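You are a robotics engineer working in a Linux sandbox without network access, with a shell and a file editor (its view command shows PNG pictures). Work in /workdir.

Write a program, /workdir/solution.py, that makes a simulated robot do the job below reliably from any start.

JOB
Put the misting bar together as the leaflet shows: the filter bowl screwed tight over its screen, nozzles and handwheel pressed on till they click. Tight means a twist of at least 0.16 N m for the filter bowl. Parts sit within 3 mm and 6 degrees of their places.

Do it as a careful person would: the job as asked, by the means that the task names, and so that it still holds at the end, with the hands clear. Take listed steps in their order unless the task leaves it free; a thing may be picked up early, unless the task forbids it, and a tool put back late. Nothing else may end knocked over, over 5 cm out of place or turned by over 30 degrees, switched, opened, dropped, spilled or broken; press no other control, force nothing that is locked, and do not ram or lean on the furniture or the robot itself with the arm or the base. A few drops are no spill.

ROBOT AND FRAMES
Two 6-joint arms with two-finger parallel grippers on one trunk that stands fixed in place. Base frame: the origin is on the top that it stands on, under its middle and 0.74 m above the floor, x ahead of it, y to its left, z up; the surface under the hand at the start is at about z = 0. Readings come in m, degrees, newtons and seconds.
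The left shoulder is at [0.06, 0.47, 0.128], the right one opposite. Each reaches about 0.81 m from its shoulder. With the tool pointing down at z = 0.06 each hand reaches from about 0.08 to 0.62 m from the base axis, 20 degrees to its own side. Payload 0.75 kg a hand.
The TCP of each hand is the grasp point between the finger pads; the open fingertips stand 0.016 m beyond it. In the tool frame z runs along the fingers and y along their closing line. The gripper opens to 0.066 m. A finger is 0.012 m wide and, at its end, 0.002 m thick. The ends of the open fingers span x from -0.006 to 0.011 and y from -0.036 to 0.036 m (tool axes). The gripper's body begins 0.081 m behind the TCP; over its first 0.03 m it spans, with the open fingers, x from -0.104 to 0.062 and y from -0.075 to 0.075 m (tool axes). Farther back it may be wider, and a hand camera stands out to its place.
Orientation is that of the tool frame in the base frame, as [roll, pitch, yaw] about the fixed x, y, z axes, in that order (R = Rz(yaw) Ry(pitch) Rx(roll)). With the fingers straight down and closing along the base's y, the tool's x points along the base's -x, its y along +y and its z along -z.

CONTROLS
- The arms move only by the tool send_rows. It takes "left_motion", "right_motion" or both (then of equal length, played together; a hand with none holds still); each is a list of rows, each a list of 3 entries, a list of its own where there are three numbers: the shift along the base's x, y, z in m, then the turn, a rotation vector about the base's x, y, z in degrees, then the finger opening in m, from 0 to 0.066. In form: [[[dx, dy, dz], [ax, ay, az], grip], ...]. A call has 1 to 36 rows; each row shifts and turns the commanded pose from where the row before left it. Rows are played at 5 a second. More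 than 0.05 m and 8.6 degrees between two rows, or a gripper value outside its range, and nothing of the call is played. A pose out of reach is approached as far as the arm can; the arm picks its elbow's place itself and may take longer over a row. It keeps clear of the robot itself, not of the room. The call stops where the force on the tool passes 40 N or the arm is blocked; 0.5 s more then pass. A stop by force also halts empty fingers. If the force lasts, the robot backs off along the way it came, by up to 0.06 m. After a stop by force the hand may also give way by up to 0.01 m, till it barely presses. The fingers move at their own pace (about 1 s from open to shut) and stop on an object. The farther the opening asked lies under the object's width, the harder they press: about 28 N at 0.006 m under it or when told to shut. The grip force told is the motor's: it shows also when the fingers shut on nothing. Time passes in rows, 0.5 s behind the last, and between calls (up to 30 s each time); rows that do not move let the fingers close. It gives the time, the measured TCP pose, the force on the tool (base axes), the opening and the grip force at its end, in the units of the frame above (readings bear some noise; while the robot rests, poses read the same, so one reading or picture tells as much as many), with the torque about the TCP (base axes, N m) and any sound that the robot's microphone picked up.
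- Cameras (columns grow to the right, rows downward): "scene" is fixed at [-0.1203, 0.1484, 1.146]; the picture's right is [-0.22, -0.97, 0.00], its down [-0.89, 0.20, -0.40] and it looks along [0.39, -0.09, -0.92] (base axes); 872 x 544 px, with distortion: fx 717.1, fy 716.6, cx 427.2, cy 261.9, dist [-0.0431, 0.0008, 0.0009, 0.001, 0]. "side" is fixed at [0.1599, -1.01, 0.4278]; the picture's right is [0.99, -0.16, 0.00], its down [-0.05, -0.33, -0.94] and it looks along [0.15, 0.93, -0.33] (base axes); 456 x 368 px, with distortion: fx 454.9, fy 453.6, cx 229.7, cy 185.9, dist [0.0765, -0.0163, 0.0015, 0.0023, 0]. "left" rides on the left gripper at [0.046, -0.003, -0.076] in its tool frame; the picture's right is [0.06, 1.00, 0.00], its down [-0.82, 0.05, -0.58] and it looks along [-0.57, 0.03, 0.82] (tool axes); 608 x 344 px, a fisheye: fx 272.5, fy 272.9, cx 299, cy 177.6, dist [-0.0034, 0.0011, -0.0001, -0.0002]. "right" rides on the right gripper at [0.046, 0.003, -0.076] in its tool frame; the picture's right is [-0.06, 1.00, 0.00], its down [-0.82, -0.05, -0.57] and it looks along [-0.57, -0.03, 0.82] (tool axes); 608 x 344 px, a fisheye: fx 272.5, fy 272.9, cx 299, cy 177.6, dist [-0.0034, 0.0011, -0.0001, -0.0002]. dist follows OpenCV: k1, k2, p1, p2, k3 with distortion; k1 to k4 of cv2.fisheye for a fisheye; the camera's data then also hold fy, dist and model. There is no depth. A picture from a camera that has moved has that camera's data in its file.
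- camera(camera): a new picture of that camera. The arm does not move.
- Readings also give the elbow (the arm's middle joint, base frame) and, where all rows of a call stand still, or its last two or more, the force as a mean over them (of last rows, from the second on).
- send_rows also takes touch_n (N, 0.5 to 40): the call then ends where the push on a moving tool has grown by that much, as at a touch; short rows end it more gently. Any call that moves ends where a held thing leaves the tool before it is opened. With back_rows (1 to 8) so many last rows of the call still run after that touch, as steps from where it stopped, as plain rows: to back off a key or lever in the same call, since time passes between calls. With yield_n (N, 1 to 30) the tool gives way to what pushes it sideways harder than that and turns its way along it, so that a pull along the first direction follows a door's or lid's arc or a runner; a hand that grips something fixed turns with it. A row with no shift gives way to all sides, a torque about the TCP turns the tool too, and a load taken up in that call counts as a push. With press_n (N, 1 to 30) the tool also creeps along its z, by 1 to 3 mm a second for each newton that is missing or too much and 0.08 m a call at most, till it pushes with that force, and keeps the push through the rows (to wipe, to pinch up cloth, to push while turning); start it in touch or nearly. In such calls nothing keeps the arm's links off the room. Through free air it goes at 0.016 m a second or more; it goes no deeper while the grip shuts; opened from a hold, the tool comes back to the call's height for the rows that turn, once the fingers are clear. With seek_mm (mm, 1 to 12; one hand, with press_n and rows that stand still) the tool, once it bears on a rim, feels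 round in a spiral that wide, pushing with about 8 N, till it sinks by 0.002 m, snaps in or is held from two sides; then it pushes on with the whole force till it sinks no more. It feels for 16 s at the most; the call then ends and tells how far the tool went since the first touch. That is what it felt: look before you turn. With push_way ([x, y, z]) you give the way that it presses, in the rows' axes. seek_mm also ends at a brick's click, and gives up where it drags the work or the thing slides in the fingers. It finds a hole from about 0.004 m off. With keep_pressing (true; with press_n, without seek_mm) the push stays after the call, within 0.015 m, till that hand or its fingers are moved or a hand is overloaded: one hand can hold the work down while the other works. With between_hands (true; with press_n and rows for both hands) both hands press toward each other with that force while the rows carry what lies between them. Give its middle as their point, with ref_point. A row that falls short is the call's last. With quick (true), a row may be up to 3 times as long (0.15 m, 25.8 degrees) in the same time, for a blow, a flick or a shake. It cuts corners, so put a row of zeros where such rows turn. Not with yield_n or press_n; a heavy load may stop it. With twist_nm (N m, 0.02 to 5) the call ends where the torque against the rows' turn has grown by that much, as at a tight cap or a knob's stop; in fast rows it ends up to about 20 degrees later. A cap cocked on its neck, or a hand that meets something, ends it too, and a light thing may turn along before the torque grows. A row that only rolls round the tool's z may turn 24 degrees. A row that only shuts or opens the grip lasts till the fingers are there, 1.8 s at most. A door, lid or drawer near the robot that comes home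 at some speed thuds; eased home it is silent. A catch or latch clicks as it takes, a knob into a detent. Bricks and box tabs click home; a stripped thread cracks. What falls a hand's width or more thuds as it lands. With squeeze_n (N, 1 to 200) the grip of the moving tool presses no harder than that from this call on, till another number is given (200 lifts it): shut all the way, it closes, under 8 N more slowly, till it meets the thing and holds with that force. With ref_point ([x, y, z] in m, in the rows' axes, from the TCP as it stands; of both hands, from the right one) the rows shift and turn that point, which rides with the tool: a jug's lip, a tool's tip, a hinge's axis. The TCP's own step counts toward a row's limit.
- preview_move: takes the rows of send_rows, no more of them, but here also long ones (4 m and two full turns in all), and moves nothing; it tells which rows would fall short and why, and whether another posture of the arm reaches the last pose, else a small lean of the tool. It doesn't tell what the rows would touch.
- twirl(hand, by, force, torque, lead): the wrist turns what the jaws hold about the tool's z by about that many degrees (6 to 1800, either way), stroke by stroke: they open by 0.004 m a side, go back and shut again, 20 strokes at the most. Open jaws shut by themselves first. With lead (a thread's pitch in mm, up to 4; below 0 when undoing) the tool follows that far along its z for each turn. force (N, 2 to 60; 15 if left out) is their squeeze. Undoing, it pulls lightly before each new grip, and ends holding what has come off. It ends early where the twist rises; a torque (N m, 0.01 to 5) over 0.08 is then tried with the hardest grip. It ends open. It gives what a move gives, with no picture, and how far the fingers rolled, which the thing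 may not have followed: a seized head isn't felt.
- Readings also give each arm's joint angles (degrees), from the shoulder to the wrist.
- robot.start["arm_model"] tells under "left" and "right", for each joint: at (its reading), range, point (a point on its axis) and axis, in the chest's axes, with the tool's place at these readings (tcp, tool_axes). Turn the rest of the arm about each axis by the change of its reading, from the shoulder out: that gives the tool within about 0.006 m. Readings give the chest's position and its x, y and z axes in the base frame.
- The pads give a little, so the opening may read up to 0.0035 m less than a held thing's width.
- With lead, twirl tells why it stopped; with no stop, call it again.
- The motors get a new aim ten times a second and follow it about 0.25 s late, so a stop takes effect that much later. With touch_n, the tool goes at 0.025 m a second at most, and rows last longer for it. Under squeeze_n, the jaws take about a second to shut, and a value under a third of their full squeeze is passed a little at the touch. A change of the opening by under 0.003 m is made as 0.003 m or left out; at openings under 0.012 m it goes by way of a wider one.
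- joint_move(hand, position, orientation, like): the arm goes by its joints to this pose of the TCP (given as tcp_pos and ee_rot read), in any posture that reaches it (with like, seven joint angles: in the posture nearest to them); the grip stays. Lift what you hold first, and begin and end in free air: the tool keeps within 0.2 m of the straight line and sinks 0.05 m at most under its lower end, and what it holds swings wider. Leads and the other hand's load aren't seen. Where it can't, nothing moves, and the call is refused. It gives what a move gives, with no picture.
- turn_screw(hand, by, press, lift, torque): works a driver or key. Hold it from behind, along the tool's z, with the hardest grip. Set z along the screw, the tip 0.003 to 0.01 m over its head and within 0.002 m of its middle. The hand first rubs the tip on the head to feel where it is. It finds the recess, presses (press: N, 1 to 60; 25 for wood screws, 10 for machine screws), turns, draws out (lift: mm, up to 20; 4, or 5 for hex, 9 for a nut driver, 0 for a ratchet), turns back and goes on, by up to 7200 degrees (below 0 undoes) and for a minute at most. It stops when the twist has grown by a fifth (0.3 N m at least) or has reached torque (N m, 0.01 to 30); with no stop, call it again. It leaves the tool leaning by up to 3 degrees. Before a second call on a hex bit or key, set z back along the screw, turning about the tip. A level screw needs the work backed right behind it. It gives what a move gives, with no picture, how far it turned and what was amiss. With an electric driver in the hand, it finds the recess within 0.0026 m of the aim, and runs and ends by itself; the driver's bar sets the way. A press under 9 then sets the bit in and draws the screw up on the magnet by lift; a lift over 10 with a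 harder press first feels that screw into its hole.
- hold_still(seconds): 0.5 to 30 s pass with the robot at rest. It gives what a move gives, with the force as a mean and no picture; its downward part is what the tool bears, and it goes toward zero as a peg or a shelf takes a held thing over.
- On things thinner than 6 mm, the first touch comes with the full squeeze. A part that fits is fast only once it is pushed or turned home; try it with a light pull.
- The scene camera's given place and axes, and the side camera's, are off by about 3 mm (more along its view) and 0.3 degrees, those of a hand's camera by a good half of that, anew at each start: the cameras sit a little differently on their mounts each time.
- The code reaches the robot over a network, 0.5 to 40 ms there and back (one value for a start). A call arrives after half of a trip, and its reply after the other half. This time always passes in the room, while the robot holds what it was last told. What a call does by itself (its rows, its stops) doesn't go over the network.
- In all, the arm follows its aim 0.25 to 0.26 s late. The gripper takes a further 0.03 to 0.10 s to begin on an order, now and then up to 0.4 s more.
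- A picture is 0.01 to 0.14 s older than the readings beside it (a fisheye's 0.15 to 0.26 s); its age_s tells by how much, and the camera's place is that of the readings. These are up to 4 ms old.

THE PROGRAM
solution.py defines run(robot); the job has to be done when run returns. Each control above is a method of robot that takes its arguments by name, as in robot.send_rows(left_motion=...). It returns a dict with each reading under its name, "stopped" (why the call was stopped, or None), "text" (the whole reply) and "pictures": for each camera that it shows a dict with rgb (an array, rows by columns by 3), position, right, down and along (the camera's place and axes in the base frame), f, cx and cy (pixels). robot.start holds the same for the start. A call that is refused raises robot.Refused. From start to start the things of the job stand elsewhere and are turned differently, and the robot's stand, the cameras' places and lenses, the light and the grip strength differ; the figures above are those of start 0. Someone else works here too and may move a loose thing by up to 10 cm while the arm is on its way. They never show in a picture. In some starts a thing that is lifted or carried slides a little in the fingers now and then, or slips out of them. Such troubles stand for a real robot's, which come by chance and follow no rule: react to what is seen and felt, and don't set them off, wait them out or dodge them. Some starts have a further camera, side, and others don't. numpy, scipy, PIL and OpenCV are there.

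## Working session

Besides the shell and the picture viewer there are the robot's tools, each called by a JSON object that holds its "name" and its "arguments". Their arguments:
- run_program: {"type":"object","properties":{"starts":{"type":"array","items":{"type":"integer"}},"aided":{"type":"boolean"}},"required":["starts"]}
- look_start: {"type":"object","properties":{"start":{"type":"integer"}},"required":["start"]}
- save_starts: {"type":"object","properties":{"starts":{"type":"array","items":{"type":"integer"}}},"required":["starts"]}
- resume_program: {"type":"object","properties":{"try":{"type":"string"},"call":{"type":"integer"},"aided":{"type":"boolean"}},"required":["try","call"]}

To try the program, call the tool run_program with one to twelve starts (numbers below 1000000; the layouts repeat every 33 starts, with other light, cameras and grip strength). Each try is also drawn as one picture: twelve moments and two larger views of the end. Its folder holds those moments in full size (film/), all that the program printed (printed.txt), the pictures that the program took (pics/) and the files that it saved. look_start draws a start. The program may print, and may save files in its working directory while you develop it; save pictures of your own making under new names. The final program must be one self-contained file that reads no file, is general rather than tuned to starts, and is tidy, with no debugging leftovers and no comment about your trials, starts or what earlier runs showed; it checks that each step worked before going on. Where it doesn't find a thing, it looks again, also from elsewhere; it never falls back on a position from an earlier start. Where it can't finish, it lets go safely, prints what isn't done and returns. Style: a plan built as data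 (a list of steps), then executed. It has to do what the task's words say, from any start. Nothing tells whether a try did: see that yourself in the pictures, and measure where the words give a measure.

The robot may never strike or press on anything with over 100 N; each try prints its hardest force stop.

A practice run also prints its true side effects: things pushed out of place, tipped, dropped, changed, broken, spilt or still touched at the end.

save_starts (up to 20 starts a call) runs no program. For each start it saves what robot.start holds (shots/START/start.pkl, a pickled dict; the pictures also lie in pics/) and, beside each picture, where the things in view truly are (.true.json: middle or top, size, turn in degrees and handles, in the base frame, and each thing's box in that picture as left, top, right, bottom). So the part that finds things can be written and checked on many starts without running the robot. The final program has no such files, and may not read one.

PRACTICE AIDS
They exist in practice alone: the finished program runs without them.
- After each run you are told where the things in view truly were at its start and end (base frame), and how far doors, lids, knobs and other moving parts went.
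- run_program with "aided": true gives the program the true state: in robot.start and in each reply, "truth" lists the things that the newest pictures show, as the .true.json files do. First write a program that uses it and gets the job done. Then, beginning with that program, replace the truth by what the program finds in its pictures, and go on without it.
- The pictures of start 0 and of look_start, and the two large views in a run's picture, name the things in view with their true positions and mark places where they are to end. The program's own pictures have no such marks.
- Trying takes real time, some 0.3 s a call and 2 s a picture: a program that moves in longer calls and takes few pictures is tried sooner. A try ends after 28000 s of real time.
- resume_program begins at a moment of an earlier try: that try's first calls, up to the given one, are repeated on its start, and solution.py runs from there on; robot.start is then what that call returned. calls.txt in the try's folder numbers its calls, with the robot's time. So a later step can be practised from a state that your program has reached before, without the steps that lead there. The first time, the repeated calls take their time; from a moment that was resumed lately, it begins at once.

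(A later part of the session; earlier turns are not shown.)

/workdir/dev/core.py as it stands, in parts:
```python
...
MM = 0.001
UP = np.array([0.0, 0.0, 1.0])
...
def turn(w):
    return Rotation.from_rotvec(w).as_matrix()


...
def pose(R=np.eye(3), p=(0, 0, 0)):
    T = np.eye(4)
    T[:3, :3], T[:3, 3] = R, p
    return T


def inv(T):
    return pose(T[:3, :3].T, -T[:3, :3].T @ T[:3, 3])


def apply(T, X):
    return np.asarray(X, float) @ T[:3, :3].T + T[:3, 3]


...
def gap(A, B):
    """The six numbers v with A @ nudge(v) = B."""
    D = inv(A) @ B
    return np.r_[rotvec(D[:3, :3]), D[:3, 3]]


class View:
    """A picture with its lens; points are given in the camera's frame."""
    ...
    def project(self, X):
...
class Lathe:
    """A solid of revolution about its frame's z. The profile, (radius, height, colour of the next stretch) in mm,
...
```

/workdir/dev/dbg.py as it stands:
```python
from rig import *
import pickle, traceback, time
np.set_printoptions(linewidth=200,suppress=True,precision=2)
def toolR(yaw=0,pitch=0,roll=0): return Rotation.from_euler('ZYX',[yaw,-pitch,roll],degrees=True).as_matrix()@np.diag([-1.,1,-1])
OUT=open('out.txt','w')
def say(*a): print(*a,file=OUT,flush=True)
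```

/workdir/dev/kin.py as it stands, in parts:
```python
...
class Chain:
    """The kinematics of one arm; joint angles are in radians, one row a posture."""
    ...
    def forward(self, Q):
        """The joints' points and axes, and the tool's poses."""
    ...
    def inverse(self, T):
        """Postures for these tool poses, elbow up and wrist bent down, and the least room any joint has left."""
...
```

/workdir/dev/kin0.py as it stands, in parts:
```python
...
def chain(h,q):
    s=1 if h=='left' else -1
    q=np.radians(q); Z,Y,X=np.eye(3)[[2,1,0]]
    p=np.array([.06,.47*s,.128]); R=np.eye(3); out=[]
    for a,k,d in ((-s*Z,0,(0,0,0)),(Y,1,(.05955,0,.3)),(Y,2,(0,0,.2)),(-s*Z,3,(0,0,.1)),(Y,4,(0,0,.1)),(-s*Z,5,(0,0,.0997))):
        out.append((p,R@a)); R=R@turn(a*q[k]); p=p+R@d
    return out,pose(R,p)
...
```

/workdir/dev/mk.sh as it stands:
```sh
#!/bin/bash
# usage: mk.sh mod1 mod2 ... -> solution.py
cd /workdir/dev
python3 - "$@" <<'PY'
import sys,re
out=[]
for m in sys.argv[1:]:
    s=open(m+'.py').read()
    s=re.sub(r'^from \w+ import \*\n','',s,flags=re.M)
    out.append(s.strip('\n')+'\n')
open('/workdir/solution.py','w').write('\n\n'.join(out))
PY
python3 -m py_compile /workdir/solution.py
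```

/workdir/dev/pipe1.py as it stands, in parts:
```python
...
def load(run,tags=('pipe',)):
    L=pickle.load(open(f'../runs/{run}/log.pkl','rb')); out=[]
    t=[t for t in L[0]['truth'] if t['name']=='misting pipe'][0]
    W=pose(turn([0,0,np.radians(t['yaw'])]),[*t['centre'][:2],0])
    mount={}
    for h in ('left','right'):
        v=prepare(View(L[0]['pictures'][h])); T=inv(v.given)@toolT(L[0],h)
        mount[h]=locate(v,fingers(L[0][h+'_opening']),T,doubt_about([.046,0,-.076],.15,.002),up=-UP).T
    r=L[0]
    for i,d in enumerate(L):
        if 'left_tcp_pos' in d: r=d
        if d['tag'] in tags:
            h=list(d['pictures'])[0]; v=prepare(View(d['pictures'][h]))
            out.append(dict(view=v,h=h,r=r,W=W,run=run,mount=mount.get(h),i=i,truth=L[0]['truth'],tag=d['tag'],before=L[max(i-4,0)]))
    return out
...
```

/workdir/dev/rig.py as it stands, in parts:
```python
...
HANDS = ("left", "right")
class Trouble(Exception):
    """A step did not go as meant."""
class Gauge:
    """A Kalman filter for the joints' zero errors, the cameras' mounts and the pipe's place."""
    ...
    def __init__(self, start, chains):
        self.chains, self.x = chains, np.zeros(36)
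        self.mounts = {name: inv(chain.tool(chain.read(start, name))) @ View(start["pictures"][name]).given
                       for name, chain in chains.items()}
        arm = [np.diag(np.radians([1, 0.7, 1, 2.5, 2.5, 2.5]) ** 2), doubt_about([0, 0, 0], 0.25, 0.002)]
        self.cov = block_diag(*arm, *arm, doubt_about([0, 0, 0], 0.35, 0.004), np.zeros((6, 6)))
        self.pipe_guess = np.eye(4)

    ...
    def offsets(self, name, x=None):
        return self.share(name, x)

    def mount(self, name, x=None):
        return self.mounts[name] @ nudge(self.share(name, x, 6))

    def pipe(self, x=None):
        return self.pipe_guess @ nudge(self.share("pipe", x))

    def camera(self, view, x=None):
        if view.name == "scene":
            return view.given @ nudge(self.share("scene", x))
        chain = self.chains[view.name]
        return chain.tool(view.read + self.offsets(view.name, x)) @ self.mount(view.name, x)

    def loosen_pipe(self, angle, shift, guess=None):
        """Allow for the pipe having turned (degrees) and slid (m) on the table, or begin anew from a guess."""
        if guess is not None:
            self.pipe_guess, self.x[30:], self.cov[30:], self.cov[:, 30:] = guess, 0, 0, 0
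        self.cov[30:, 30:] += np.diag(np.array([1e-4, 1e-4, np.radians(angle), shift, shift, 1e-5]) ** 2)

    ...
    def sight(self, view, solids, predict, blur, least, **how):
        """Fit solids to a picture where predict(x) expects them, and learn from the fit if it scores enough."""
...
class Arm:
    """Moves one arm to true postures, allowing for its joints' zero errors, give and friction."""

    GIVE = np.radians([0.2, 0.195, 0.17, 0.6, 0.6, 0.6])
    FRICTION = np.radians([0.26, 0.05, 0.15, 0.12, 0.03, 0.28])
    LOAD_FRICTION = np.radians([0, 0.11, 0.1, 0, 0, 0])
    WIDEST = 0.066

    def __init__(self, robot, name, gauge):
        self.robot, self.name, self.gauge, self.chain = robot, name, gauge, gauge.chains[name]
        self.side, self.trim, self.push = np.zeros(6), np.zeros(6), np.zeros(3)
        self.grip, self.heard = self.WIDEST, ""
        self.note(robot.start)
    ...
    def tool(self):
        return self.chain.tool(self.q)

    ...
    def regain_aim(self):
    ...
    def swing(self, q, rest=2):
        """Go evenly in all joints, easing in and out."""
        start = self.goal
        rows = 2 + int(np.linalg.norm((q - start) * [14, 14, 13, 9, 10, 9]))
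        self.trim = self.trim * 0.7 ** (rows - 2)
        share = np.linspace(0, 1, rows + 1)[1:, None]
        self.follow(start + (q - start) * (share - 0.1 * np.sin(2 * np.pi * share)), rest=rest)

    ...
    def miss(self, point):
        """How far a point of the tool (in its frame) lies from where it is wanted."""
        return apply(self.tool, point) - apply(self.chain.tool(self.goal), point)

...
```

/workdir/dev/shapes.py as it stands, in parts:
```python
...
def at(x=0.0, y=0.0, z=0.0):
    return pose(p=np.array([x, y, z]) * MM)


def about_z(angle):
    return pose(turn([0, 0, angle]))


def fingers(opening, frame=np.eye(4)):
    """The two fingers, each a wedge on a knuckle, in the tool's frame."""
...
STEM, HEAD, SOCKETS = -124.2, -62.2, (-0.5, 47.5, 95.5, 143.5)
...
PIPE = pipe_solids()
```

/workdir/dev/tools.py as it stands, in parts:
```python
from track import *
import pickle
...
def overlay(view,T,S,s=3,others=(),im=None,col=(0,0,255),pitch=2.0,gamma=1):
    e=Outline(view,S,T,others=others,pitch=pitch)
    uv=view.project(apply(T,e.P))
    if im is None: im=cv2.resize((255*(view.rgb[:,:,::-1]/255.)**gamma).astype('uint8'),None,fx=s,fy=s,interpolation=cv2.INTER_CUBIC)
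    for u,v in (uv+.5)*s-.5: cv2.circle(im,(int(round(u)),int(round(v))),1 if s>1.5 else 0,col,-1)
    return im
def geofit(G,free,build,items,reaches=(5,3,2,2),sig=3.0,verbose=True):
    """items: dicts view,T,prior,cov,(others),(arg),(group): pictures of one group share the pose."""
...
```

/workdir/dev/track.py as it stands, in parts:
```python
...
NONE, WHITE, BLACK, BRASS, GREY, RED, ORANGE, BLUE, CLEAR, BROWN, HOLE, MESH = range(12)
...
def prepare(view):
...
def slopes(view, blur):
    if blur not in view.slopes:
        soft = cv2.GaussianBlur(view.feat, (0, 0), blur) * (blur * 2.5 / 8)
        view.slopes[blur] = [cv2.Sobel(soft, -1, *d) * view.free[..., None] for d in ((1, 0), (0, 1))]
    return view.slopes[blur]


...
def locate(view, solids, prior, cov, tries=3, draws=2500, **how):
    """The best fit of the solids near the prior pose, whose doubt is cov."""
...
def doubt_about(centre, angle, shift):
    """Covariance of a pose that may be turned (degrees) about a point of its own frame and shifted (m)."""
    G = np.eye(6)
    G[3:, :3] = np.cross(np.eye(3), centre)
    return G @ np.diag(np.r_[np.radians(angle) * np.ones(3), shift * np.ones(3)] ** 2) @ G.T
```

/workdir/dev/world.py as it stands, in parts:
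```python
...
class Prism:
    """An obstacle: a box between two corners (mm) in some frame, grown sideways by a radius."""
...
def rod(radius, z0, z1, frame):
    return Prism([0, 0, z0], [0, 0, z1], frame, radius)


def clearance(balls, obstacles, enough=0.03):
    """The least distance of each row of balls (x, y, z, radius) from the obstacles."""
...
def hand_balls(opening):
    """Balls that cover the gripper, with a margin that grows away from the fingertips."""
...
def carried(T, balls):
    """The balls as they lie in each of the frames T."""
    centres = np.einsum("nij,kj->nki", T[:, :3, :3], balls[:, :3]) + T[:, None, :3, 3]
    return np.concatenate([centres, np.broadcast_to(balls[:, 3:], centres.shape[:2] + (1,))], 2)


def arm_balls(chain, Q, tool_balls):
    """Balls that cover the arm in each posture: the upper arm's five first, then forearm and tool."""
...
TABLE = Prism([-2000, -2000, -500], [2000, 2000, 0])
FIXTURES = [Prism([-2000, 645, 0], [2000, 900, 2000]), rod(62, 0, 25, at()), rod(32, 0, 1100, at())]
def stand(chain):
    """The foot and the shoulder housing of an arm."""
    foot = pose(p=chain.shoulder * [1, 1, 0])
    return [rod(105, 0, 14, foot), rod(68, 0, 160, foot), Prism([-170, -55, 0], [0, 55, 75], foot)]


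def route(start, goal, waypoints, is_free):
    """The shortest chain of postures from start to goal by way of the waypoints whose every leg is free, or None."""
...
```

```bash
cd /workdir; cat runs/011_start2/out.txt
```

```text
sync True [0. 0. 0. 0. 0. 0.]
left [ 0.73  0.21 -0.57] [-1.14  0.14 -0.27] [ 0.53  0.27 -0.77] [ 0.14  1.   -0.77] [0.59]
left [ 0.71 -0.27 -0.38] [0.87 0.66 0.28] [0.31 0.45 0.11] [0.13 0.53 0.2 ] [0.54]
left [-0.2  -0.42 -0.28] [-0.02  0.9  -0.01] [-0.02  0.9  -0.01] [0.24 1.16 0.04] []
left [0.81 0.07 0.21] [ 0.08  0.62 -0.08] [ 0.08  0.62 -0.08] [-0.08  0.91 -1.33] []
left [ 0.04 -0.05 -0.31] [-0.53  1.22 -0.38] [0.2  0.19 0.35] [ 0.59 -0.05  0.26] [1.37 0.28]
left [-0.07  0.02  0.53] [-0.3   0.97  0.83] [-0.47  0.29 -0.01] [ 0.04 -1.05  1.09] [0.56]
left [-0.75  0.08 -0.68] [-0.53 -0.16  0.28] [-0.53 -0.16  0.28] [-0.26  0.7  -0.02] []
left [ 0.21 -0.46  1.39] [-2.01 -0.54  0.52] [ 0.36  0.45 -0.37] [0.14 0.34 0.49] [0.58]
left [ 0.22 -0.39  1.49] [-1.27 -0.05 -0.36] [-0.21 -0.14  0.56] [-0.63 -0.22  1.19] [1.06 0.26]
left [-0.22  0.22  0.7 ] [-0.78  1.    1.3 ] [-0.26 -0.02  0.61] [-0.35 -0.24  0.31] [0.27]
sync True [0. 0. 0. 0. 0. 0.]
right [ 1.01 -0.03  0.48] [-0.91 -0.64  0.02] [-0.8   0.31  0.47] [-0.41  1.    0.28] [1.64 0.86]
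right [-0.16 -0.26 -0.13] [-0.12 -0.88  0.73] [0.   0.13 0.36] [-0.04  0.33  0.03] [0.13]
right [ 0.21  0.35 -0.21] [ 0.47 -0.7  -0.17] [ 0.47 -0.7  -0.17] [ 0.89 -0.22  0.95] []
right [ 0.3  -1.45  0.12] [ 0.33 -2.4   0.29] [-0.42  0.78  0.27] [-0.42  0.83  0.37] [0.88]
right [-1.16 -0.42 -0.01] [-1.33  0.4   0.12] [ 0.51 -1.22  0.16] [ 0.67 -1.05  1.79] [0.96 1.33 0.86 1.33 1.32]
right [ 0.01 -1.15  0.24] [-0.81 -0.66  0.88] [-0.43  0.14 -1.14] [-0.49  0.13  0.68] [1.06 0.45]
right [-1.15 -0.36  1.  ] [-1.86  0.38  1.46] [-0.53 -0.42 -0.39] [-0.82 -0.17  0.3 ] [1.76 2.18 1.03 0.67]
right [-1.3  -0.36  0.5 ] [-0.73  0.27  1.72] [-0.43 -0.23  0.23] [-0.8  -0.57  0.17] [0.49]
right [-0.71 -0.96  0.71] [-0.93 -0.9   1.69] [-0.8   0.36  0.38] [-1.01  0.46  0.39] [1.09 2.   3.11 1.76 0.87]
right [-1.95 -0.47  1.4 ] [-2.13 -0.54  2.14] [-0.72 -0.11  0.07] [-1.06 -0.4  -0.22] [0.8  0.73]
[[ 0.01 -0.09  0.05 -0.03  0.04 -0.05]
 [-0.03  0.04  0.03  0.02 -0.04 -0.13]] [ 0.   0.4 -0.3  0.   0.6  0. ] [ 0.01 -0.07  0.04 -0.03  0.02 -0.05] [0.12 0.17 0.22 0.09 0.16 0.24]
[[ 0.03 -0.06 -0.01 -0.    0.1  -0.01]
 [ 0.09 -0.02 -0.01  0.08 -0.1   0.07]] [ 0.   0.6  1.   0.  -1.  -0.2] [ 0.03 -0.07 -0.03 -0.    0.21 -0.03] [0.14 0.12 0.16 0.15 0.2  0.15]
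```

```bash
cd /workdir/dev; sed -i 's/np.radians(\[0.26, 0.05, 0.15, 0.12, 0.03, 0.28\])/np.radians([0.24, 0.05, 0.15, 0.1, 0.12, 0.28])/; s/GIVE = np.radians(\[0.2, 0.195, 0.17, 0.6, 0.6, 0.6\])/GIVE = np.radians([0.2, 0.185, 0.17, 0.7, 0.8, 0.6])/' rig.py
cat > kinds.py <<'E'
from world import *


class Kind:
    """A sort of part. bulk: rods (radius, from, to) that cover it; grips: (height, width, depth of the pads' middle in
    the tool's z), all in mm from its foot."""

    def __init__(self, name, colour, profile, creases, bulk, grips):
        self.name, self.colour, self.profile, self.creases = name, colour, profile, creases
        self.bulk, self.grips = bulk, grips
        self.solids = self.solids_at(np.eye(4))
        self.length, self.radius = np.ptp(self.solids[0].z), self.solids[0].r.max()
        self.middle = UP * self.length / 2

    def solids_at(self, T):
        return [Lathe(self.profile, T, self.creases)]

    def rods(self, T):
        return [rod(radius, z0, z1, T) for radius, z0, z1 in self.bulk]

    def balls(self, T):
        balls = [(0, 0, z, radius) for radius, z0, z1 in self.bulk
                 for z in np.linspace(z0 + radius / 2, z1 - radius / 2, 1 + int((z1 - z0) / radius))]
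        return carried(T[None], np.array(balls) * MM)[0]


def plain(colour, *points):
    return [(r, z, colour) for r, z in points]


WHEEL = Kind("handwheel", RED, plain(RED, (0, 10), (4, 10), (4, 0), (10.5, 0), (10.5, 16), (19.6, 16), (19.6, 26), (0, 27)),
             [2, 3, 5, 6], [(11, 0, 16), (20, 16, 27)], [(22, 39, 11)])
SCREEN = Kind("filter screen", BLUE, [(9, 8, BLUE), (9, 0, BLUE), (13, 0, BLUE), (13, 8, BLUE), (12, 8, MESH), (12, 28, BLUE),
              (13, 28, BLUE), (13, 30, BLUE), (12, 30, MESH), (12, 50, BLUE), (13, 50, BLUE), (13, 58, BLUE), (9, 58, BLUE),
              (9, 50, MESH), (9, 8, NONE)], None, [(13, 0, 58)], [(53, 26, 13)])
BOWL = Kind("filter bowl", BLUE, [(18, 14, BLUE), (18, 0, BLUE), (21.7, 0, BLUE), (21.7, 14, BLUE), (20, 14, CLEAR), (20, 63, CLEAR),
            (0, 63, NONE)], None, [(22, 0, 63)], [(40, 40, 11)])
RISER = Kind("riser", BLACK, plain(BLACK, (0, 0), (4, 0), (5.3, 4), (5.3, 22), (8.5, 22), (8.5, 30), (6, 30), (6, 78), (5.5, 78), (5.5, 85), (4, 90), (0, 90)),
             None, [(8.5, 0, 30), (6, 30, 90)], [(45, 12, 11)])
NOZZLE = Kind("nozzle", ORANGE, plain(ORANGE, (0, 12), (5.5, 12), (5.5, 2), (7, 0), (10, 0), (10, 16), (3, 23), (3, 27), (6.7, 29), (6.7, 30), (0, 30)),
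              [3, 4, 5, 8, 9], [(10, 0, 17), (7, 17, 30)], [(9, 20, 11)])
KINDS = (WHEEL, SCREEN, BOWL, RISER, NOZZLE)


class Part:
    """A loose part and its pose: in the base frame, or in the tool's while it is held."""

    def __init__(self, kind, T):
        self.kind, self.T = kind, T

    @property
    def middle(self):
        return apply(self.T, self.kind.middle)
E
cat > bench.py <<'E'
from rig import *
from kinds import *

PARKED = np.radians([0, -25, 95, 0, 80, 0])


def pointing(heading, lean=0.0, cant=0.0):
    """The tool's axes: fingers down, leant toward the heading and canted sideways (degrees), its camera behind."""
    return Rotation.from_euler("ZYX", [heading, -lean, cant], degrees=True).as_matrix() @ np.diag([-1.0, 1, -1])


def shifted(T, shift):
    return pose(p=shift) @ T


def cover(view, X):
    """Leave what lies behind these points (camera's frame) out of the picture."""
    X = X[X[:, 2] > 0] if view.fisheye else X
    if len(X) > 2:
        outline = cv2.convexHull(np.clip(view.project(X), -3000, 3000).round().astype(np.int32))
        cv2.fillConvexPoly(view.free, outline, 0)
        cv2.polylines(view.free, [outline], True, 0, 4)


class Bench:
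    """What is known of the table and the arms, and how to move and look there."""

    def __init__(self, robot):
        self.robot = robot
        self.gauge = Gauge(robot.start, {name: Chain(robot.start, name) for name in HANDS})
        self.arms = [Arm(robot, name, self.gauge) for name in HANDS]
        self.held = {name: None for name in HANDS}
        self.loose, self.fitted, self.floors, self.things = [], {}, [TABLE], []
        self.rng = np.random.default_rng(0)

    def other(self, arm):
        return self.arms[1 - self.arms.index(arm)]

    def pipe_obstacles(self, but=None):
        T = self.gauge.pipe()
        things = [Prism([-168, -45, 0], [183, 45, 9], T), Prism([-182, -17, 0], [180, 17, 46], T),
                  rod(16, 0, 55, T @ at(STEM)), rod(9, 0, 80, T @ at(STEM)), rod(23, 0, 68, T @ at(HEAD))]
        things += [rod(11, 0, 71, T @ at(x)) for x in SOCKETS]
        return things + [r for name, part in self.fitted.items() if name != but for r in part.kind.rods(T @ part.T)]

    def obstacles(self, arm, but=None):
        """All that this arm has to keep clear of, other than the floors and its own stand."""
        other = self.other(arm)
        limbs = arm_balls(other.chain, other.q, hand_balls(other.opening)[:16])[0]
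        things = [rod(r, -r, r, at(x, y, z)) for x, y, z, r in limbs / MM] + stand(other.chain)
        things += [r for part in self.loose if part is not but for r in part.kind.rods(part.T)]
        return things + FIXTURES + self.things + self.pipe_obstacles(but)

    def room(self, arm, Q, balls, obstacles):
        """The arm's clearance in each posture, with these balls on its tool."""
        body = arm_balls(arm.chain, Q, balls)
        own = np.linalg.norm(body[:, 13:29, None, :3] - body[:, None, :9, :3], axis=3) - body[:, 13:29, None, 3] - 0.03
        return np.minimum.reduce([clearance(body, obstacles), clearance(body[:, 9:], stand(arm.chain)), own.min((1, 2))])

    def load(self, arm):
        """Balls for the gripper and what it holds."""
        part = self.held[arm.name]
        return np.vstack([hand_balls(arm.opening)] + ([part.kind.balls(part.T)] if part else []))

    def travel(self, arm, goal):
        """Go to a posture through free air."""
        balls, obstacles, start = self.load(arm), self.obstacles(arm) + self.floors, arm.goal
        ends = np.array([start, goal])
        at_ends = self.room(arm, ends, balls, obstacles)

        def is_free(a, b):
            Q = np.linspace(a, b, 3 + int(np.abs(b - a).max() / 0.03))
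            away = np.linalg.norm((Q[:, None] - ends) * [1, 1, 1, 0.5, 0.5, 0.25], axis=2)
            return (self.room(arm, Q, balls, obstacles) >= np.minimum(0.02, (at_ends + 0.06 * away).min(1) - MM)).all()

        path = ends if is_free(start, goal) else None
        if path is None:
            lifts = [shifted(T, [0, 0, h]) for T in arm.chain.forward(ends)[2] for h in (0.03, 0.07, 0.12, 0.18)]
            Q = np.vstack([arm.chain.inverse(lifts)[0], PARKED])
            pairs = self.rng.integers(len(Q), size=(2, 50))
            Q = np.vstack([Q, np.where(self.rng.random((50, 6)) < 0.5, Q[pairs[0]], Q[pairs[1]])])
            Q = Q[(arm.chain.room(Q) > 0) & (self.room(arm, Q, balls, obstacles) > 0.01)]
            path = route(start, goal, Q, is_free)
        if path is None:
            raise Trouble("no free way for the %s arm" % arm.name)
        for q in path[1:]:
            arm.swing(q, rest=2 if np.array_equal(q, goal) else 0)
            if not arm.aim_known and self.room(arm, arm.q, balls, obstacles)[0] > 0.02:
                arm.regain_aim()

    def park(self, arm):
        if np.abs(arm.goal - PARKED).max() > 0.1:
            self.travel(arm, PARKED)

    def picture(self, name):
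        view = prepare(View(self.robot.camera(camera=name)["pictures"][name]))
        view.name = name
        if name in HANDS:
            view.read = self.gauge.chains[name].inverse(view.given @ inv(self.gauge.mounts[name]))[0][0]
        return view

    def cover_fingers(self, view, arm):
        for hull in fingers(arm.opening, inv(self.gauge.mount(arm.name))):
            a, b = (hull.corners[i] for i in np.triu_indices(len(hull.corners), 1))
            cover(view, np.vstack([a + (b - a) * t for t in np.linspace(0, 1, 5)]))
        view.slopes.clear()

    def sight_fingers(self, view, arm):
        return self.gauge.sight(view, fingers(arm.opening), lambda x: inv(self.gauge.mount(arm.name, x)),
                                doubt_about([0, 0, 0], 0.15, 0.4 * MM), 0.4, up=-UP)

    def sight_pipe(self, view, least=0.42):
        solids = PIPE + [s for part in self.fitted.values() for s in part.kind.solids_at(part.T)]
        eye = apply(inv(self.gauge.pipe()), self.gauge.camera(view)[:3, 3])
        return self.gauge.sight(view, solids, lambda x: inv(self.gauge.camera(view, x)) @ self.gauge.pipe(x),
                                doubt_about(eye, 0.08, 0.3 * MM), least)

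    def viewpoint(self, arm, point, distance, axes, costs):
        """The cheapest free posture whose camera has the point well in view, for one of these tool axes."""
        T = np.array([pose(R, point - R @ [0.012, 0, distance]) for R in axes])
        Q, slack = arm.chain.inverse(T)
        room = self.room(arm, Q, self.load(arm), self.obstacles(arm) + self.floors)
        cost = np.where((slack > 0.05) & (room > 0.012) & (np.abs(Q[:, 3]) < 2.4), costs - 10 * room, np.inf)
        return Q[cost.argmin()] if np.isfinite(cost.min()) else None

    def look_from(self, arm, point, distance, twist=0, lean=0, cant=0):
        """A posture for looking at a point as nearly as may be with this twist, lean and cant of the tool."""
        way = point - arm.chain.shoulder
        heading = np.degrees(np.arctan2(way[1], way[0]))
        tries = np.array([(a, b, c) for a in (0, -25, 25, -50, 50, -90, 90) for b in (0, -15, 15, 30, 45)
                          for c in (0, -20, 20)])
        axes = [pointing(heading + twist + a, lean + b, cant + c) for a, b, c in tries]
        for more in (0, 0.04, 0.09):
            q = self.viewpoint(arm, point, distance + more, axes, np.abs(tries) @ [0.005, 0.015, 0.015])
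            if q is not None:
                return q
        return None
E
cat >> dbg.py <<'E'
LOG=[]
def keep(tag,view,b,**k):
    LOG.append(dict(tag=tag,name=view.name,pic=dict(rgb=view.rgb,f=view.f[0],fy=view.f[1],cx=view.c[0],cy=view.c[1],dist=view.dist[:5],model='fisheye' if view.fisheye else '',right=view.given[:3,0],down=view.given[:3,1],along=view.given[:3,2],position=view.given[:3,3]),
        cam=b.gauge.camera(view),mount=b.gauge.mount(view.name) if view.name in HANDS else None,pipe=b.gauge.pipe(),opening={a.name:a.opening for a in b.arms},**k))
def dump(): pickle.dump(LOG,open('log.pkl','wb'))
E
sed -i 's/^from rig import \*/from bench import */' dbg.py
cat > aid.py <<'E'
from dbg import *
def tpose(t,kind=None):
    R=Rotation.from_euler('z',t['yaw'],degrees=True).as_matrix()
    return pose(R,[*t['centre'][:2],0])
def aided_setup(b):
    tr=b.robot.start['truth']; b.truth=tr
    t=[t for t in tr if t['name']=='misting pipe'][0]; b.truepipe=tpose(t); b.gauge.loosen_pipe(1.5,.006,tpose(t))
    for t in tr:
        if t['name']=='parts board':
            T=tpose(t); b.floors.append(Prism([-110,-100,0],[110,100,8],T))
            if t['centre'][1]<0: b.things+=[rod(11,0,24,T@at(x,45)) for x in (-78,-26,26,78)]
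        if t['name']=='seed cloth': b.things.append(Prism([-110,-50,0],[110,50,75],pose(p=[*t['centre'][:2],0])))
        for k in KINDS:
            if k.name in t['name']: say(t); b.loose.append(Part(k,pose(p=np.array(t['centre'])-k.middle)))
    b.things.append(Prism([0,-230,0],[200,230,270],at(480)))
def calibrate(b,arm):
    s=1 if arm.name=='left' else -1
    for x,d,tw,lean,cant in ((-90,.17,0,0,0),(-110,.12,60,15,0),(0,.13,20,45,0),(-60,.12,-50,10,15),(-130,.1,30,0,-15)):
        p=apply(b.gauge.pipe(),[s*x*MM,0,.06]); q=b.look_from(arm,p,d,s*tw,lean,s*cant)
        if q is None: say('no view'); continue
        b.travel(arm,q); v=b.picture(arm.name); f0=b.sight_fingers(v,arm); b.cover_fingers(v,arm); T0=inv(b.gauge.camera(v))@b.gauge.pipe(); f=b.sight_pipe(v); keep('cal',v,b)
        say(arm.name,'fing %.2f pipe %.2f'%(f0.score,f.score),gap(T0,f.T)*np.repeat([57.3,1000],3),np.degrees(b.gauge.offsets(arm.name)),gap(b.truepipe,b.gauge.pipe())*np.repeat([57.3,1000],3))
def grasp_pose(kind,lean,grip=0):
    h,w,d=kind.grips[grip]; a=np.radians(lean); z=np.array([np.sin(a),0,-np.cos(a)]); y=np.array([0,1.,0]); R=np.stack([np.cross(y,z),y,z],1)
    return pose(R,(np.array([0,0,h])-R@[3,0,d])*MM)
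def st(arm,tag=''):
    r=arm.reply; n=arm.name
    say(tag,'tool',arm.tool[:3,3]*1000,'miss',arm.miss([0,0,.012])*1000,'F',arm.force,'mean',r.get(n+'_mean force'),'open %.1f'%(arm.opening*1000),r[n+'_grasp_force'],'dq',np.degrees(arm.read-arm.wanted),[l for l in arm.heard.split('\n') if not any(l.startswith(x) for x in ('left','right','time_s','chest','truth')) and l]); arm.heard=''
def run(robot):
    try: main(robot)
    except Exception: say(traceback.format_exc())
    dump()
E
cat > e4.py <<'E'
from aid import *
def main(robot):
    b=Bench(robot); aided_setup(b)
    for a in b.arms: a.regain_aim(); b.park(a)
    v=b.picture('scene'); f=b.sight_pipe(v,.3); keep('scene',v,b); say('scene',f.score)
    for a in b.arms:
        calibrate(b,a)
        for part in b.loose:
            if (part.middle[1]>0)!=(a.name=='left') or (part.kind is RISER and part is not b.loose[1]): continue
            if part.kind is NOZZLE and abs(part.middle[0]-.243)>.01: continue
            for tw,lean,d in ((0,0,.06),(50,40,.05),(-50,50,.05)):
                q=b.look_from(a,part.middle,d+part.kind.length/2,tw,lean)
                if q is None: continue
                b.travel(a,q); v=b.picture(a.name); keep(part.kind.name,v,b,T=part.T)
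        b.park(a)
    pickle.dump((b.gauge.x,b.gauge.cov,b.gauge.pipe_guess,b.gauge.mounts),open('gauge.pkl','wb'))
E
./mk.sh core track shapes kin world rig kinds bench dbg aid e4
```

```text
(no output)
```

{"name": "run_program", "arguments": {"starts": [0], "aided": true}}

```text
start 0: the program ran to its end; ended at 188 s after 77 calls; force stops 0; side effects: none; picture: runs/012_start0/film.png
truly, at the start (base frame, m): misting pipe middle [0.309, 0.015, 0.04], turned -86.0 degrees; black riser middle [0.435, -0.237, 0.053], turned -90.0 degrees; black riser middle [0.435, -0.289, 0.053], turned -90.0 degrees; black riser middle [0.435, -0.341, 0.053], turned -90.0 degrees; black riser middle [0.435, -0.393, 0.053], turned -90.0 degrees; filter screen middle [0.43, 0.265, 0.037], turned -90.0 degrees; orange mist nozzle middle [0.168, -0.244, 0.01], turned 127.0 degrees; orange mist nozzle middle [0.501, -0.48, 0.01], turned 104.0 degrees; orange mist nozzle middle [0.407, -0.138, 0.01], turned 46.0 degrees; orange mist nozzle middle [0.243, -0.244, 0.01], turned 162.0 degrees; filter bowl middle [0.43, 0.36, 0.04], turned 180.0 degrees; red handwheel middle [0.331, 0.402, 0.022], turned 57.0 degrees; seed cloth middle [0.326, -0.501, 0.024], its own corners [[0.227, -0.481, 0.014], [0.301, -0.509, 0.001], [0.419, -0.518, 0.001], [0.319, -0.46, 0.038]], 14% lying open; parts board middle [0.39, -0.315, 0.012], turned -90.0 degrees; parts board middle [0.39, 0.33, 0.004], turned -90.0 degrees
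truly, at the end (base frame, m): misting pipe middle [0.309, 0.015, 0.04], turned -86.0 degrees; black riser middle [0.435, -0.237, 0.053], turned -90.0 degrees; black riser middle [0.435, -0.289, 0.053], turned -90.0 degrees; black riser middle [0.435, -0.341, 0.053], turned -90.0 degrees; black riser middle [0.435, -0.393, 0.053], turned -90.0 degrees; filter screen middle [0.43, 0.265, 0.037], turned -90.0 degrees; orange mist nozzle middle [0.168, -0.244, 0.01], turned 127.0 degrees; orange mist nozzle middle [0.501, -0.48, 0.01], turned 104.0 degrees; orange mist nozzle middle [0.407, -0.138, 0.01], turned 46.0 degrees; orange mist nozzle middle [0.243, -0.244, 0.01], turned 162.0 degrees; filter bowl middle [0.43, 0.36, 0.04], turned 180.0 degrees; red handwheel middle [0.331, 0.402, 0.022], turned 57.0 degrees; seed cloth middle [0.326, -0.501, 0.024], its own corners [[0.227, -0.481, 0.014], [0.301, -0.509, 0.001], [0.419, -0.518, 0.001], [0.319, -0.46, 0.038]], 14% lying open; parts board middle [0.39, 0.33, 0.004], turned -90.0 degrees; parts board middle [0.39, -0.315, 0.012], turned -90.0 degrees
```

```bash
cd /workdir; cut -c1-330 runs/012_start0/out.txt
```

```text
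{'name': 'black riser', 'centre': [0.435, -0.237, 0.053], 'size': [0.017, 0.017, 0.09], 'yaw': -90.0, 'tilt': 0, 'foot_top_z': [0.008, 0.098]}
{'name': 'black riser', 'centre': [0.435, -0.289, 0.053], 'size': [0.017, 0.017, 0.09], 'yaw': -90.0, 'tilt': 0, 'foot_top_z': [0.008, 0.098]}
{'name': 'black riser', 'centre': [0.435, -0.341, 0.053], 'size': [0.017, 0.017, 0.09], 'yaw': -90.0, 'tilt': 0, 'foot_top_z': [0.008, 0.098]}
{'name': 'black riser', 'centre': [0.435, -0.393, 0.053], 'size': [0.017, 0.017, 0.09], 'yaw': -90.0, 'tilt': 0, 'foot_top_z': [0.008, 0.098]}
{'name': 'filter screen', 'centre': [0.43, 0.265, 0.037], 'size': [0.026, 0.026, 0.058], 'yaw': -90.0, 'tilt': 0, 'foot_top_z': [0.008, 0.066]}
{'name': 'orange mist nozzle', 'centre': [0.168, -0.244, 0.01], 'size': [0.02, 0.02, 0.03], 'yaw': 127.0, 'tilt': 90, 'foot_top_z': [0.0, 0.02]}
{'name': 'orange mist nozzle', 'centre': [0.501, -0.48, 0.01], 'size': [0.02, 0.02, 0.03], 'yaw': 104.0, 'tilt': 92, 'foot_top_z': [-0.005, 0.024]}
{'name': 'orange mist nozzle', 'centre': [0.407, -0.138, 0.01], 'size': [0.02, 0.02, 0.03], 'yaw': 46.0, 'tilt': 90, 'foot_top_z': [0.0, 0.02]}
{'name': 'orange mist nozzle', 'centre': [0.243, -0.244, 0.01], 'size': [0.02, 0.02, 0.03], 'yaw': 162.0, 'tilt': 90, 'foot_top_z': [0.0, 0.02]}
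{'name': 'filter bowl', 'centre': [0.43, 0.36, 0.04], 'size': [0.044, 0.044, 0.063], 'yaw': 180.0, 'tilt': 0, 'foot_top_z': [0.008, 0.071]}
{'name': 'red handwheel', 'centre': [0.331, 0.402, 0.022], 'size': [0.04, 0.04, 0.027], 'yaw': 57.0, 'tilt': 0, 'foot_top_z': [0.008, 0.035]}
scene 0.8714926923571699
left fing 0.97 pipe 0.84 [ -1.28   1.59   3.43 -14.12   1.71  -2.43] [ 0.79 -0.05 -0.03 -0.28 -1.89 -2.61] [-0.    0.   -0.16  2.65  1.24  0.  ]
left fing 0.94 pipe 0.82 [ 0.11 -0.14  0.06  1.14  0.88  1.14] [ 0.51 -0.33  0.49 -0.14 -2.16 -3.05] [-0.   -0.   -0.27  1.15  2.14 -0.  ]
left fing 0.93 pipe 0.80 [ 0.13 -0.05 -0.01  0.15 -0.16  0.85] [ 0.47 -0.45  0.67 -0.08 -2.2  -3.1 ] [-0.   -0.   -0.27  0.34  1.72  0.  ]
left fing 0.93 pipe 0.86 [-0.02  0.04  0.01 -0.41 -0.42  0.06] [ 0.45 -0.39  0.61 -0.06 -2.22 -3.14] [-0.   -0.   -0.27  0.58  1.75  0.  ]
left fing 0.96 pipe 0.85 [-0.06  0.03 -0.08  0.11 -0.66 -0.18] [ 0.4  -0.32  0.53 -0.03 -2.25 -3.2 ] [-0.   -0.   -0.29  1.    2.1  -0.  ]
right fing 0.89 pipe 0.89 [ 0.76 -0.96 -0.51  3.4   4.12 -3.02] [-0.48 -0.19 -0.02  1.18 -0.06 -0.78] [-0.   -0.   -0.25  0.75  2.41 -0.  ]
right fing 0.90 pipe 0.79 [ 0.05  0.08  0.02 -0.34 -0.1   0.74] [-0.51 -0.2   0.1   1.22 -0.12 -0.75] [-0.   -0.   -0.27  0.94  2.16 -0.  ]
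right fing 0.88 pipe 0.74 [ 0.15 -0.07  0.32 -1.08 -0.52  0.67] [-0.58 -0.26  0.19  1.45 -0.1  -0.7 ] [-0.   -0.   -0.36  1.07  1.51  0.  ]
right fing 0.82 pipe 0.79 [-0.04  0.06 -0.16 -0.1   0.12  0.15] [-0.55 -0.26  0.18  1.42 -0.07 -0.68] [-0.   -0.   -0.38  1.11  1.36  0.  ]
right fing 0.98 pipe 0.74 [-0.14 -0.05  0.04 -0.21 -0.52 -0.2 ] [-0.63 -0.19  0.12  1.43 -0.13 -0.8 ] [-0.   -0.   -0.31  0.82  1.96  0.  ]
```

```bash
cd /workdir/dev; sed -i 's/^from track import \*/from bench import */' tools.py; cat >> tools.py <<'E'
def unlog(d,hide=True):
    v=prepare(View(d['pic'])); v.name=d['name']
    if hide and v.name in HANDS:
        for hull in fingers(d['opening'][v.name],inv(d['mount'])):
            a,b=(hull.corners[i] for i in np.triu_indices(len(hull.corners),1)); cover(v,np.vstack([a+(b-a)*t for t in np.linspace(0,1,5)]))
    return v
def zoom(v,T,S,centre,w=130,h=130,s=3,gamma=.8,**k):
    im=overlay(v,T,S,s=s,gamma=gamma,col=(0,255,0),pitch=3,**k); u,vv=((v.project(apply(T,centre)))*s).astype(int); im=np.pad(im,((900,900),(900,900),(0,0)))
    return im[vv+900-h*s//2:vv+900+h*s//2,u+900-w*s//2:u+900+w*s//2]
def sheet(ims,n,name='a.png'):
    ims=list(ims)
    while len(ims)%n: ims.append(ims[0]*0)
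    cv2.imwrite(name,np.vstack([np.hstack(ims[k:k+n]) for k in range(0,len(ims),n)]))
np.set_printoptions(linewidth=200,suppress=True,precision=2)
E
cat > parts1.py <<'E'
from tools import *
L=pickle.load(open('../runs/012_start0/log.pkl','rb'))
B={'handwheel':(WHEEL,dict(hr=10.5,hz=16,r=19.6,z=26,top=27),lambda g:plain(RED,(0,0),(g.hr,0),(g.hr,g.hz),(g.r,g.hz),(g.r,g.z),(0,g.top)),[1,3,4]),
'filter screen':(SCREEN,dict(r=13,a=8,m=12,b=28,c=30,d=50,top=58,i=9,r2=13),lambda g:[(g.i,g.a,BLUE),(g.i,0,BLUE),(g.r,0,BLUE),(g.r,g.a,BLUE),(g.m,g.a,MESH),(g.m,g.b,BLUE),(g.r2,g.b,BLUE),(g.r2,g.c,BLUE),(g.m,g.c,MESH),(g.m,g.d,BLUE),(g.r,g.d,BLUE),(g.r,g.top,BLUE),(g.i,g.top,BLUE),(g.i,g.d,MESH),(g.i,g.a,0)],None),
'filter bowl':(BOWL,dict(r=21.7,a=14,m=20,top=63),lambda g:[(0,0,BLUE),(g.r,0,BLUE),(g.r,g.a,BLUE),(g.m,g.a,CLEAR),(g.m,g.top,CLEAR),(0,g.top,0)],None),
'riser':(RISER,dict(f=5.3,a=22,b=30,r=8.5,s=6,c=78,p=5.5,d=85,t=4,top=90),lambda g:plain(BLACK,(g.f,16),(g.f,g.a),(g.r,g.a),(g.r,g.b),(g.s,g.b),(g.s,g.c),(g.p,g.c),(g.p,g.d),(g.t,g.top),(0,g.top)),None),
'nozzle':(NOZZLE,dict(r=10,a=16,n=3,b=23,c=27,d=29,t=6.7,top=30,i=5.5),lambda g:plain(ORANGE,(0,12),(g.i,12),(g.i,0),(g.r,0),(g.r,g.a),(g.n,g.b),(g.n,g.c),(g.t,g.d),(g.t,g.top),(0,g.top)),[2,3,4,7,8])}
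ims=[]
for name,(kind,G,prof,cr) in B.items():
    build=lambda G,arg=None:[Lathe(prof(type('G',(),G)),creases=cr)]
    items=[]
    for d in L:
        if d['tag']!=name: continue
        v=unlog(d); W=d['T']; cov=np.diag(np.r_[[1e-3]*3,.003,.003,.0005]**2)
        if kind is RISER: cov[:2,:2]=np.eye(2)*.03**2
        if kind is NOZZLE:
            cov=doubt_about(kind.middle,[12,1,.01],np.array([.0005,.003,.003]))
            c=[about_z(a)@pose(turn([0,np.pi/2,0]))@at(0,0,-15) for a in np.arange(16)*np.pi/8]
            fs=[locate(v,build(G),inv(d['cam'])@pose(p=apply(W,kind.middle))@x,cov,up=np.array([-1.,0,0])) for x in c]; f=max(fs,key=lambda f:f.score); W=d['cam']@f.T; print(W[:3,2])
        else: f=locate(v,build(G),inv(d['cam'])@W,cov)
        print(name,'%.2f'%f.score,(d['cam']@f.T)[:3,3]*1000)
        items.append(dict(view=v,T=f.T,prior=inv(d['cam'])@W,cov=cov*(1 if kind is not NOZZLE else .3),up=UP if kind is not NOZZLE else np.array([-1.,0,0])))
    geofit(G,[k for k in G if k!='top'],build,items,(4,3,2,2),verbose=False)
    ims+=[zoom(it['view'],it['T'],build(G),kind.middle,130,130,3) for it in items]
sheet(ims,4)
E
python3 parts1.py
```

```text
handwheel 0.51 [335.45 400.08   7.82]
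handwheel 0.55 [335.25 399.43   7.63]
handwheel 0.69 [334.75 399.93   6.43]
hr=10.61, hz=15.30(?0.4), r=19.19, z=24.69(?0.3)
filter screen 0.76 [433.65 262.35   7.2 ]
filter screen 0.73 [434.42 262.42   6.9 ]
filter screen 0.61 [433.52 261.59   6.86]
r=12.38, a=9.32, m=12.10, b=27.71, c=31.03, d=49.59, i=8.64, r2=12.45
filter bowl 0.54 [433.97 357.69   8.86]
filter bowl 0.53 [433.85 356.44   8.48]
filter bowl 0.57 [433.66 359.36   8.24]
r=21.68, a=13.38, m=20.45
riser 0.73 [ 435.58 -287.96    7.79]
riser 0.53 [ 434.86 -289.85    7.55]
riser 0.76 [ 441.21 -293.95    7.86]
f=6.39, a=26.02(?0.7), b=33.08(?0.5), r=8.32, s=5.74, c=77.99(?0.6), p=4.86, d=86.44(?0.9), t=2.55(?0.7)
[-0.95  0.32 -0.  ]
nozzle 0.71 [ 258.08 -249.28   10.  ]
[-0.95  0.31  0.01]
nozzle 0.66 [ 257.52 -247.65    9.57]
[-0.95  0.32 -0.02]
nozzle 0.67 [ 259.22 -249.81   10.49]
r=9.90, a=15.14(?0.3), n=2.73(?0.3), b=21.24(?0.5), c=26.05(?0.6), d=29.83, t=6.91, i=6.38(?0.6)
```

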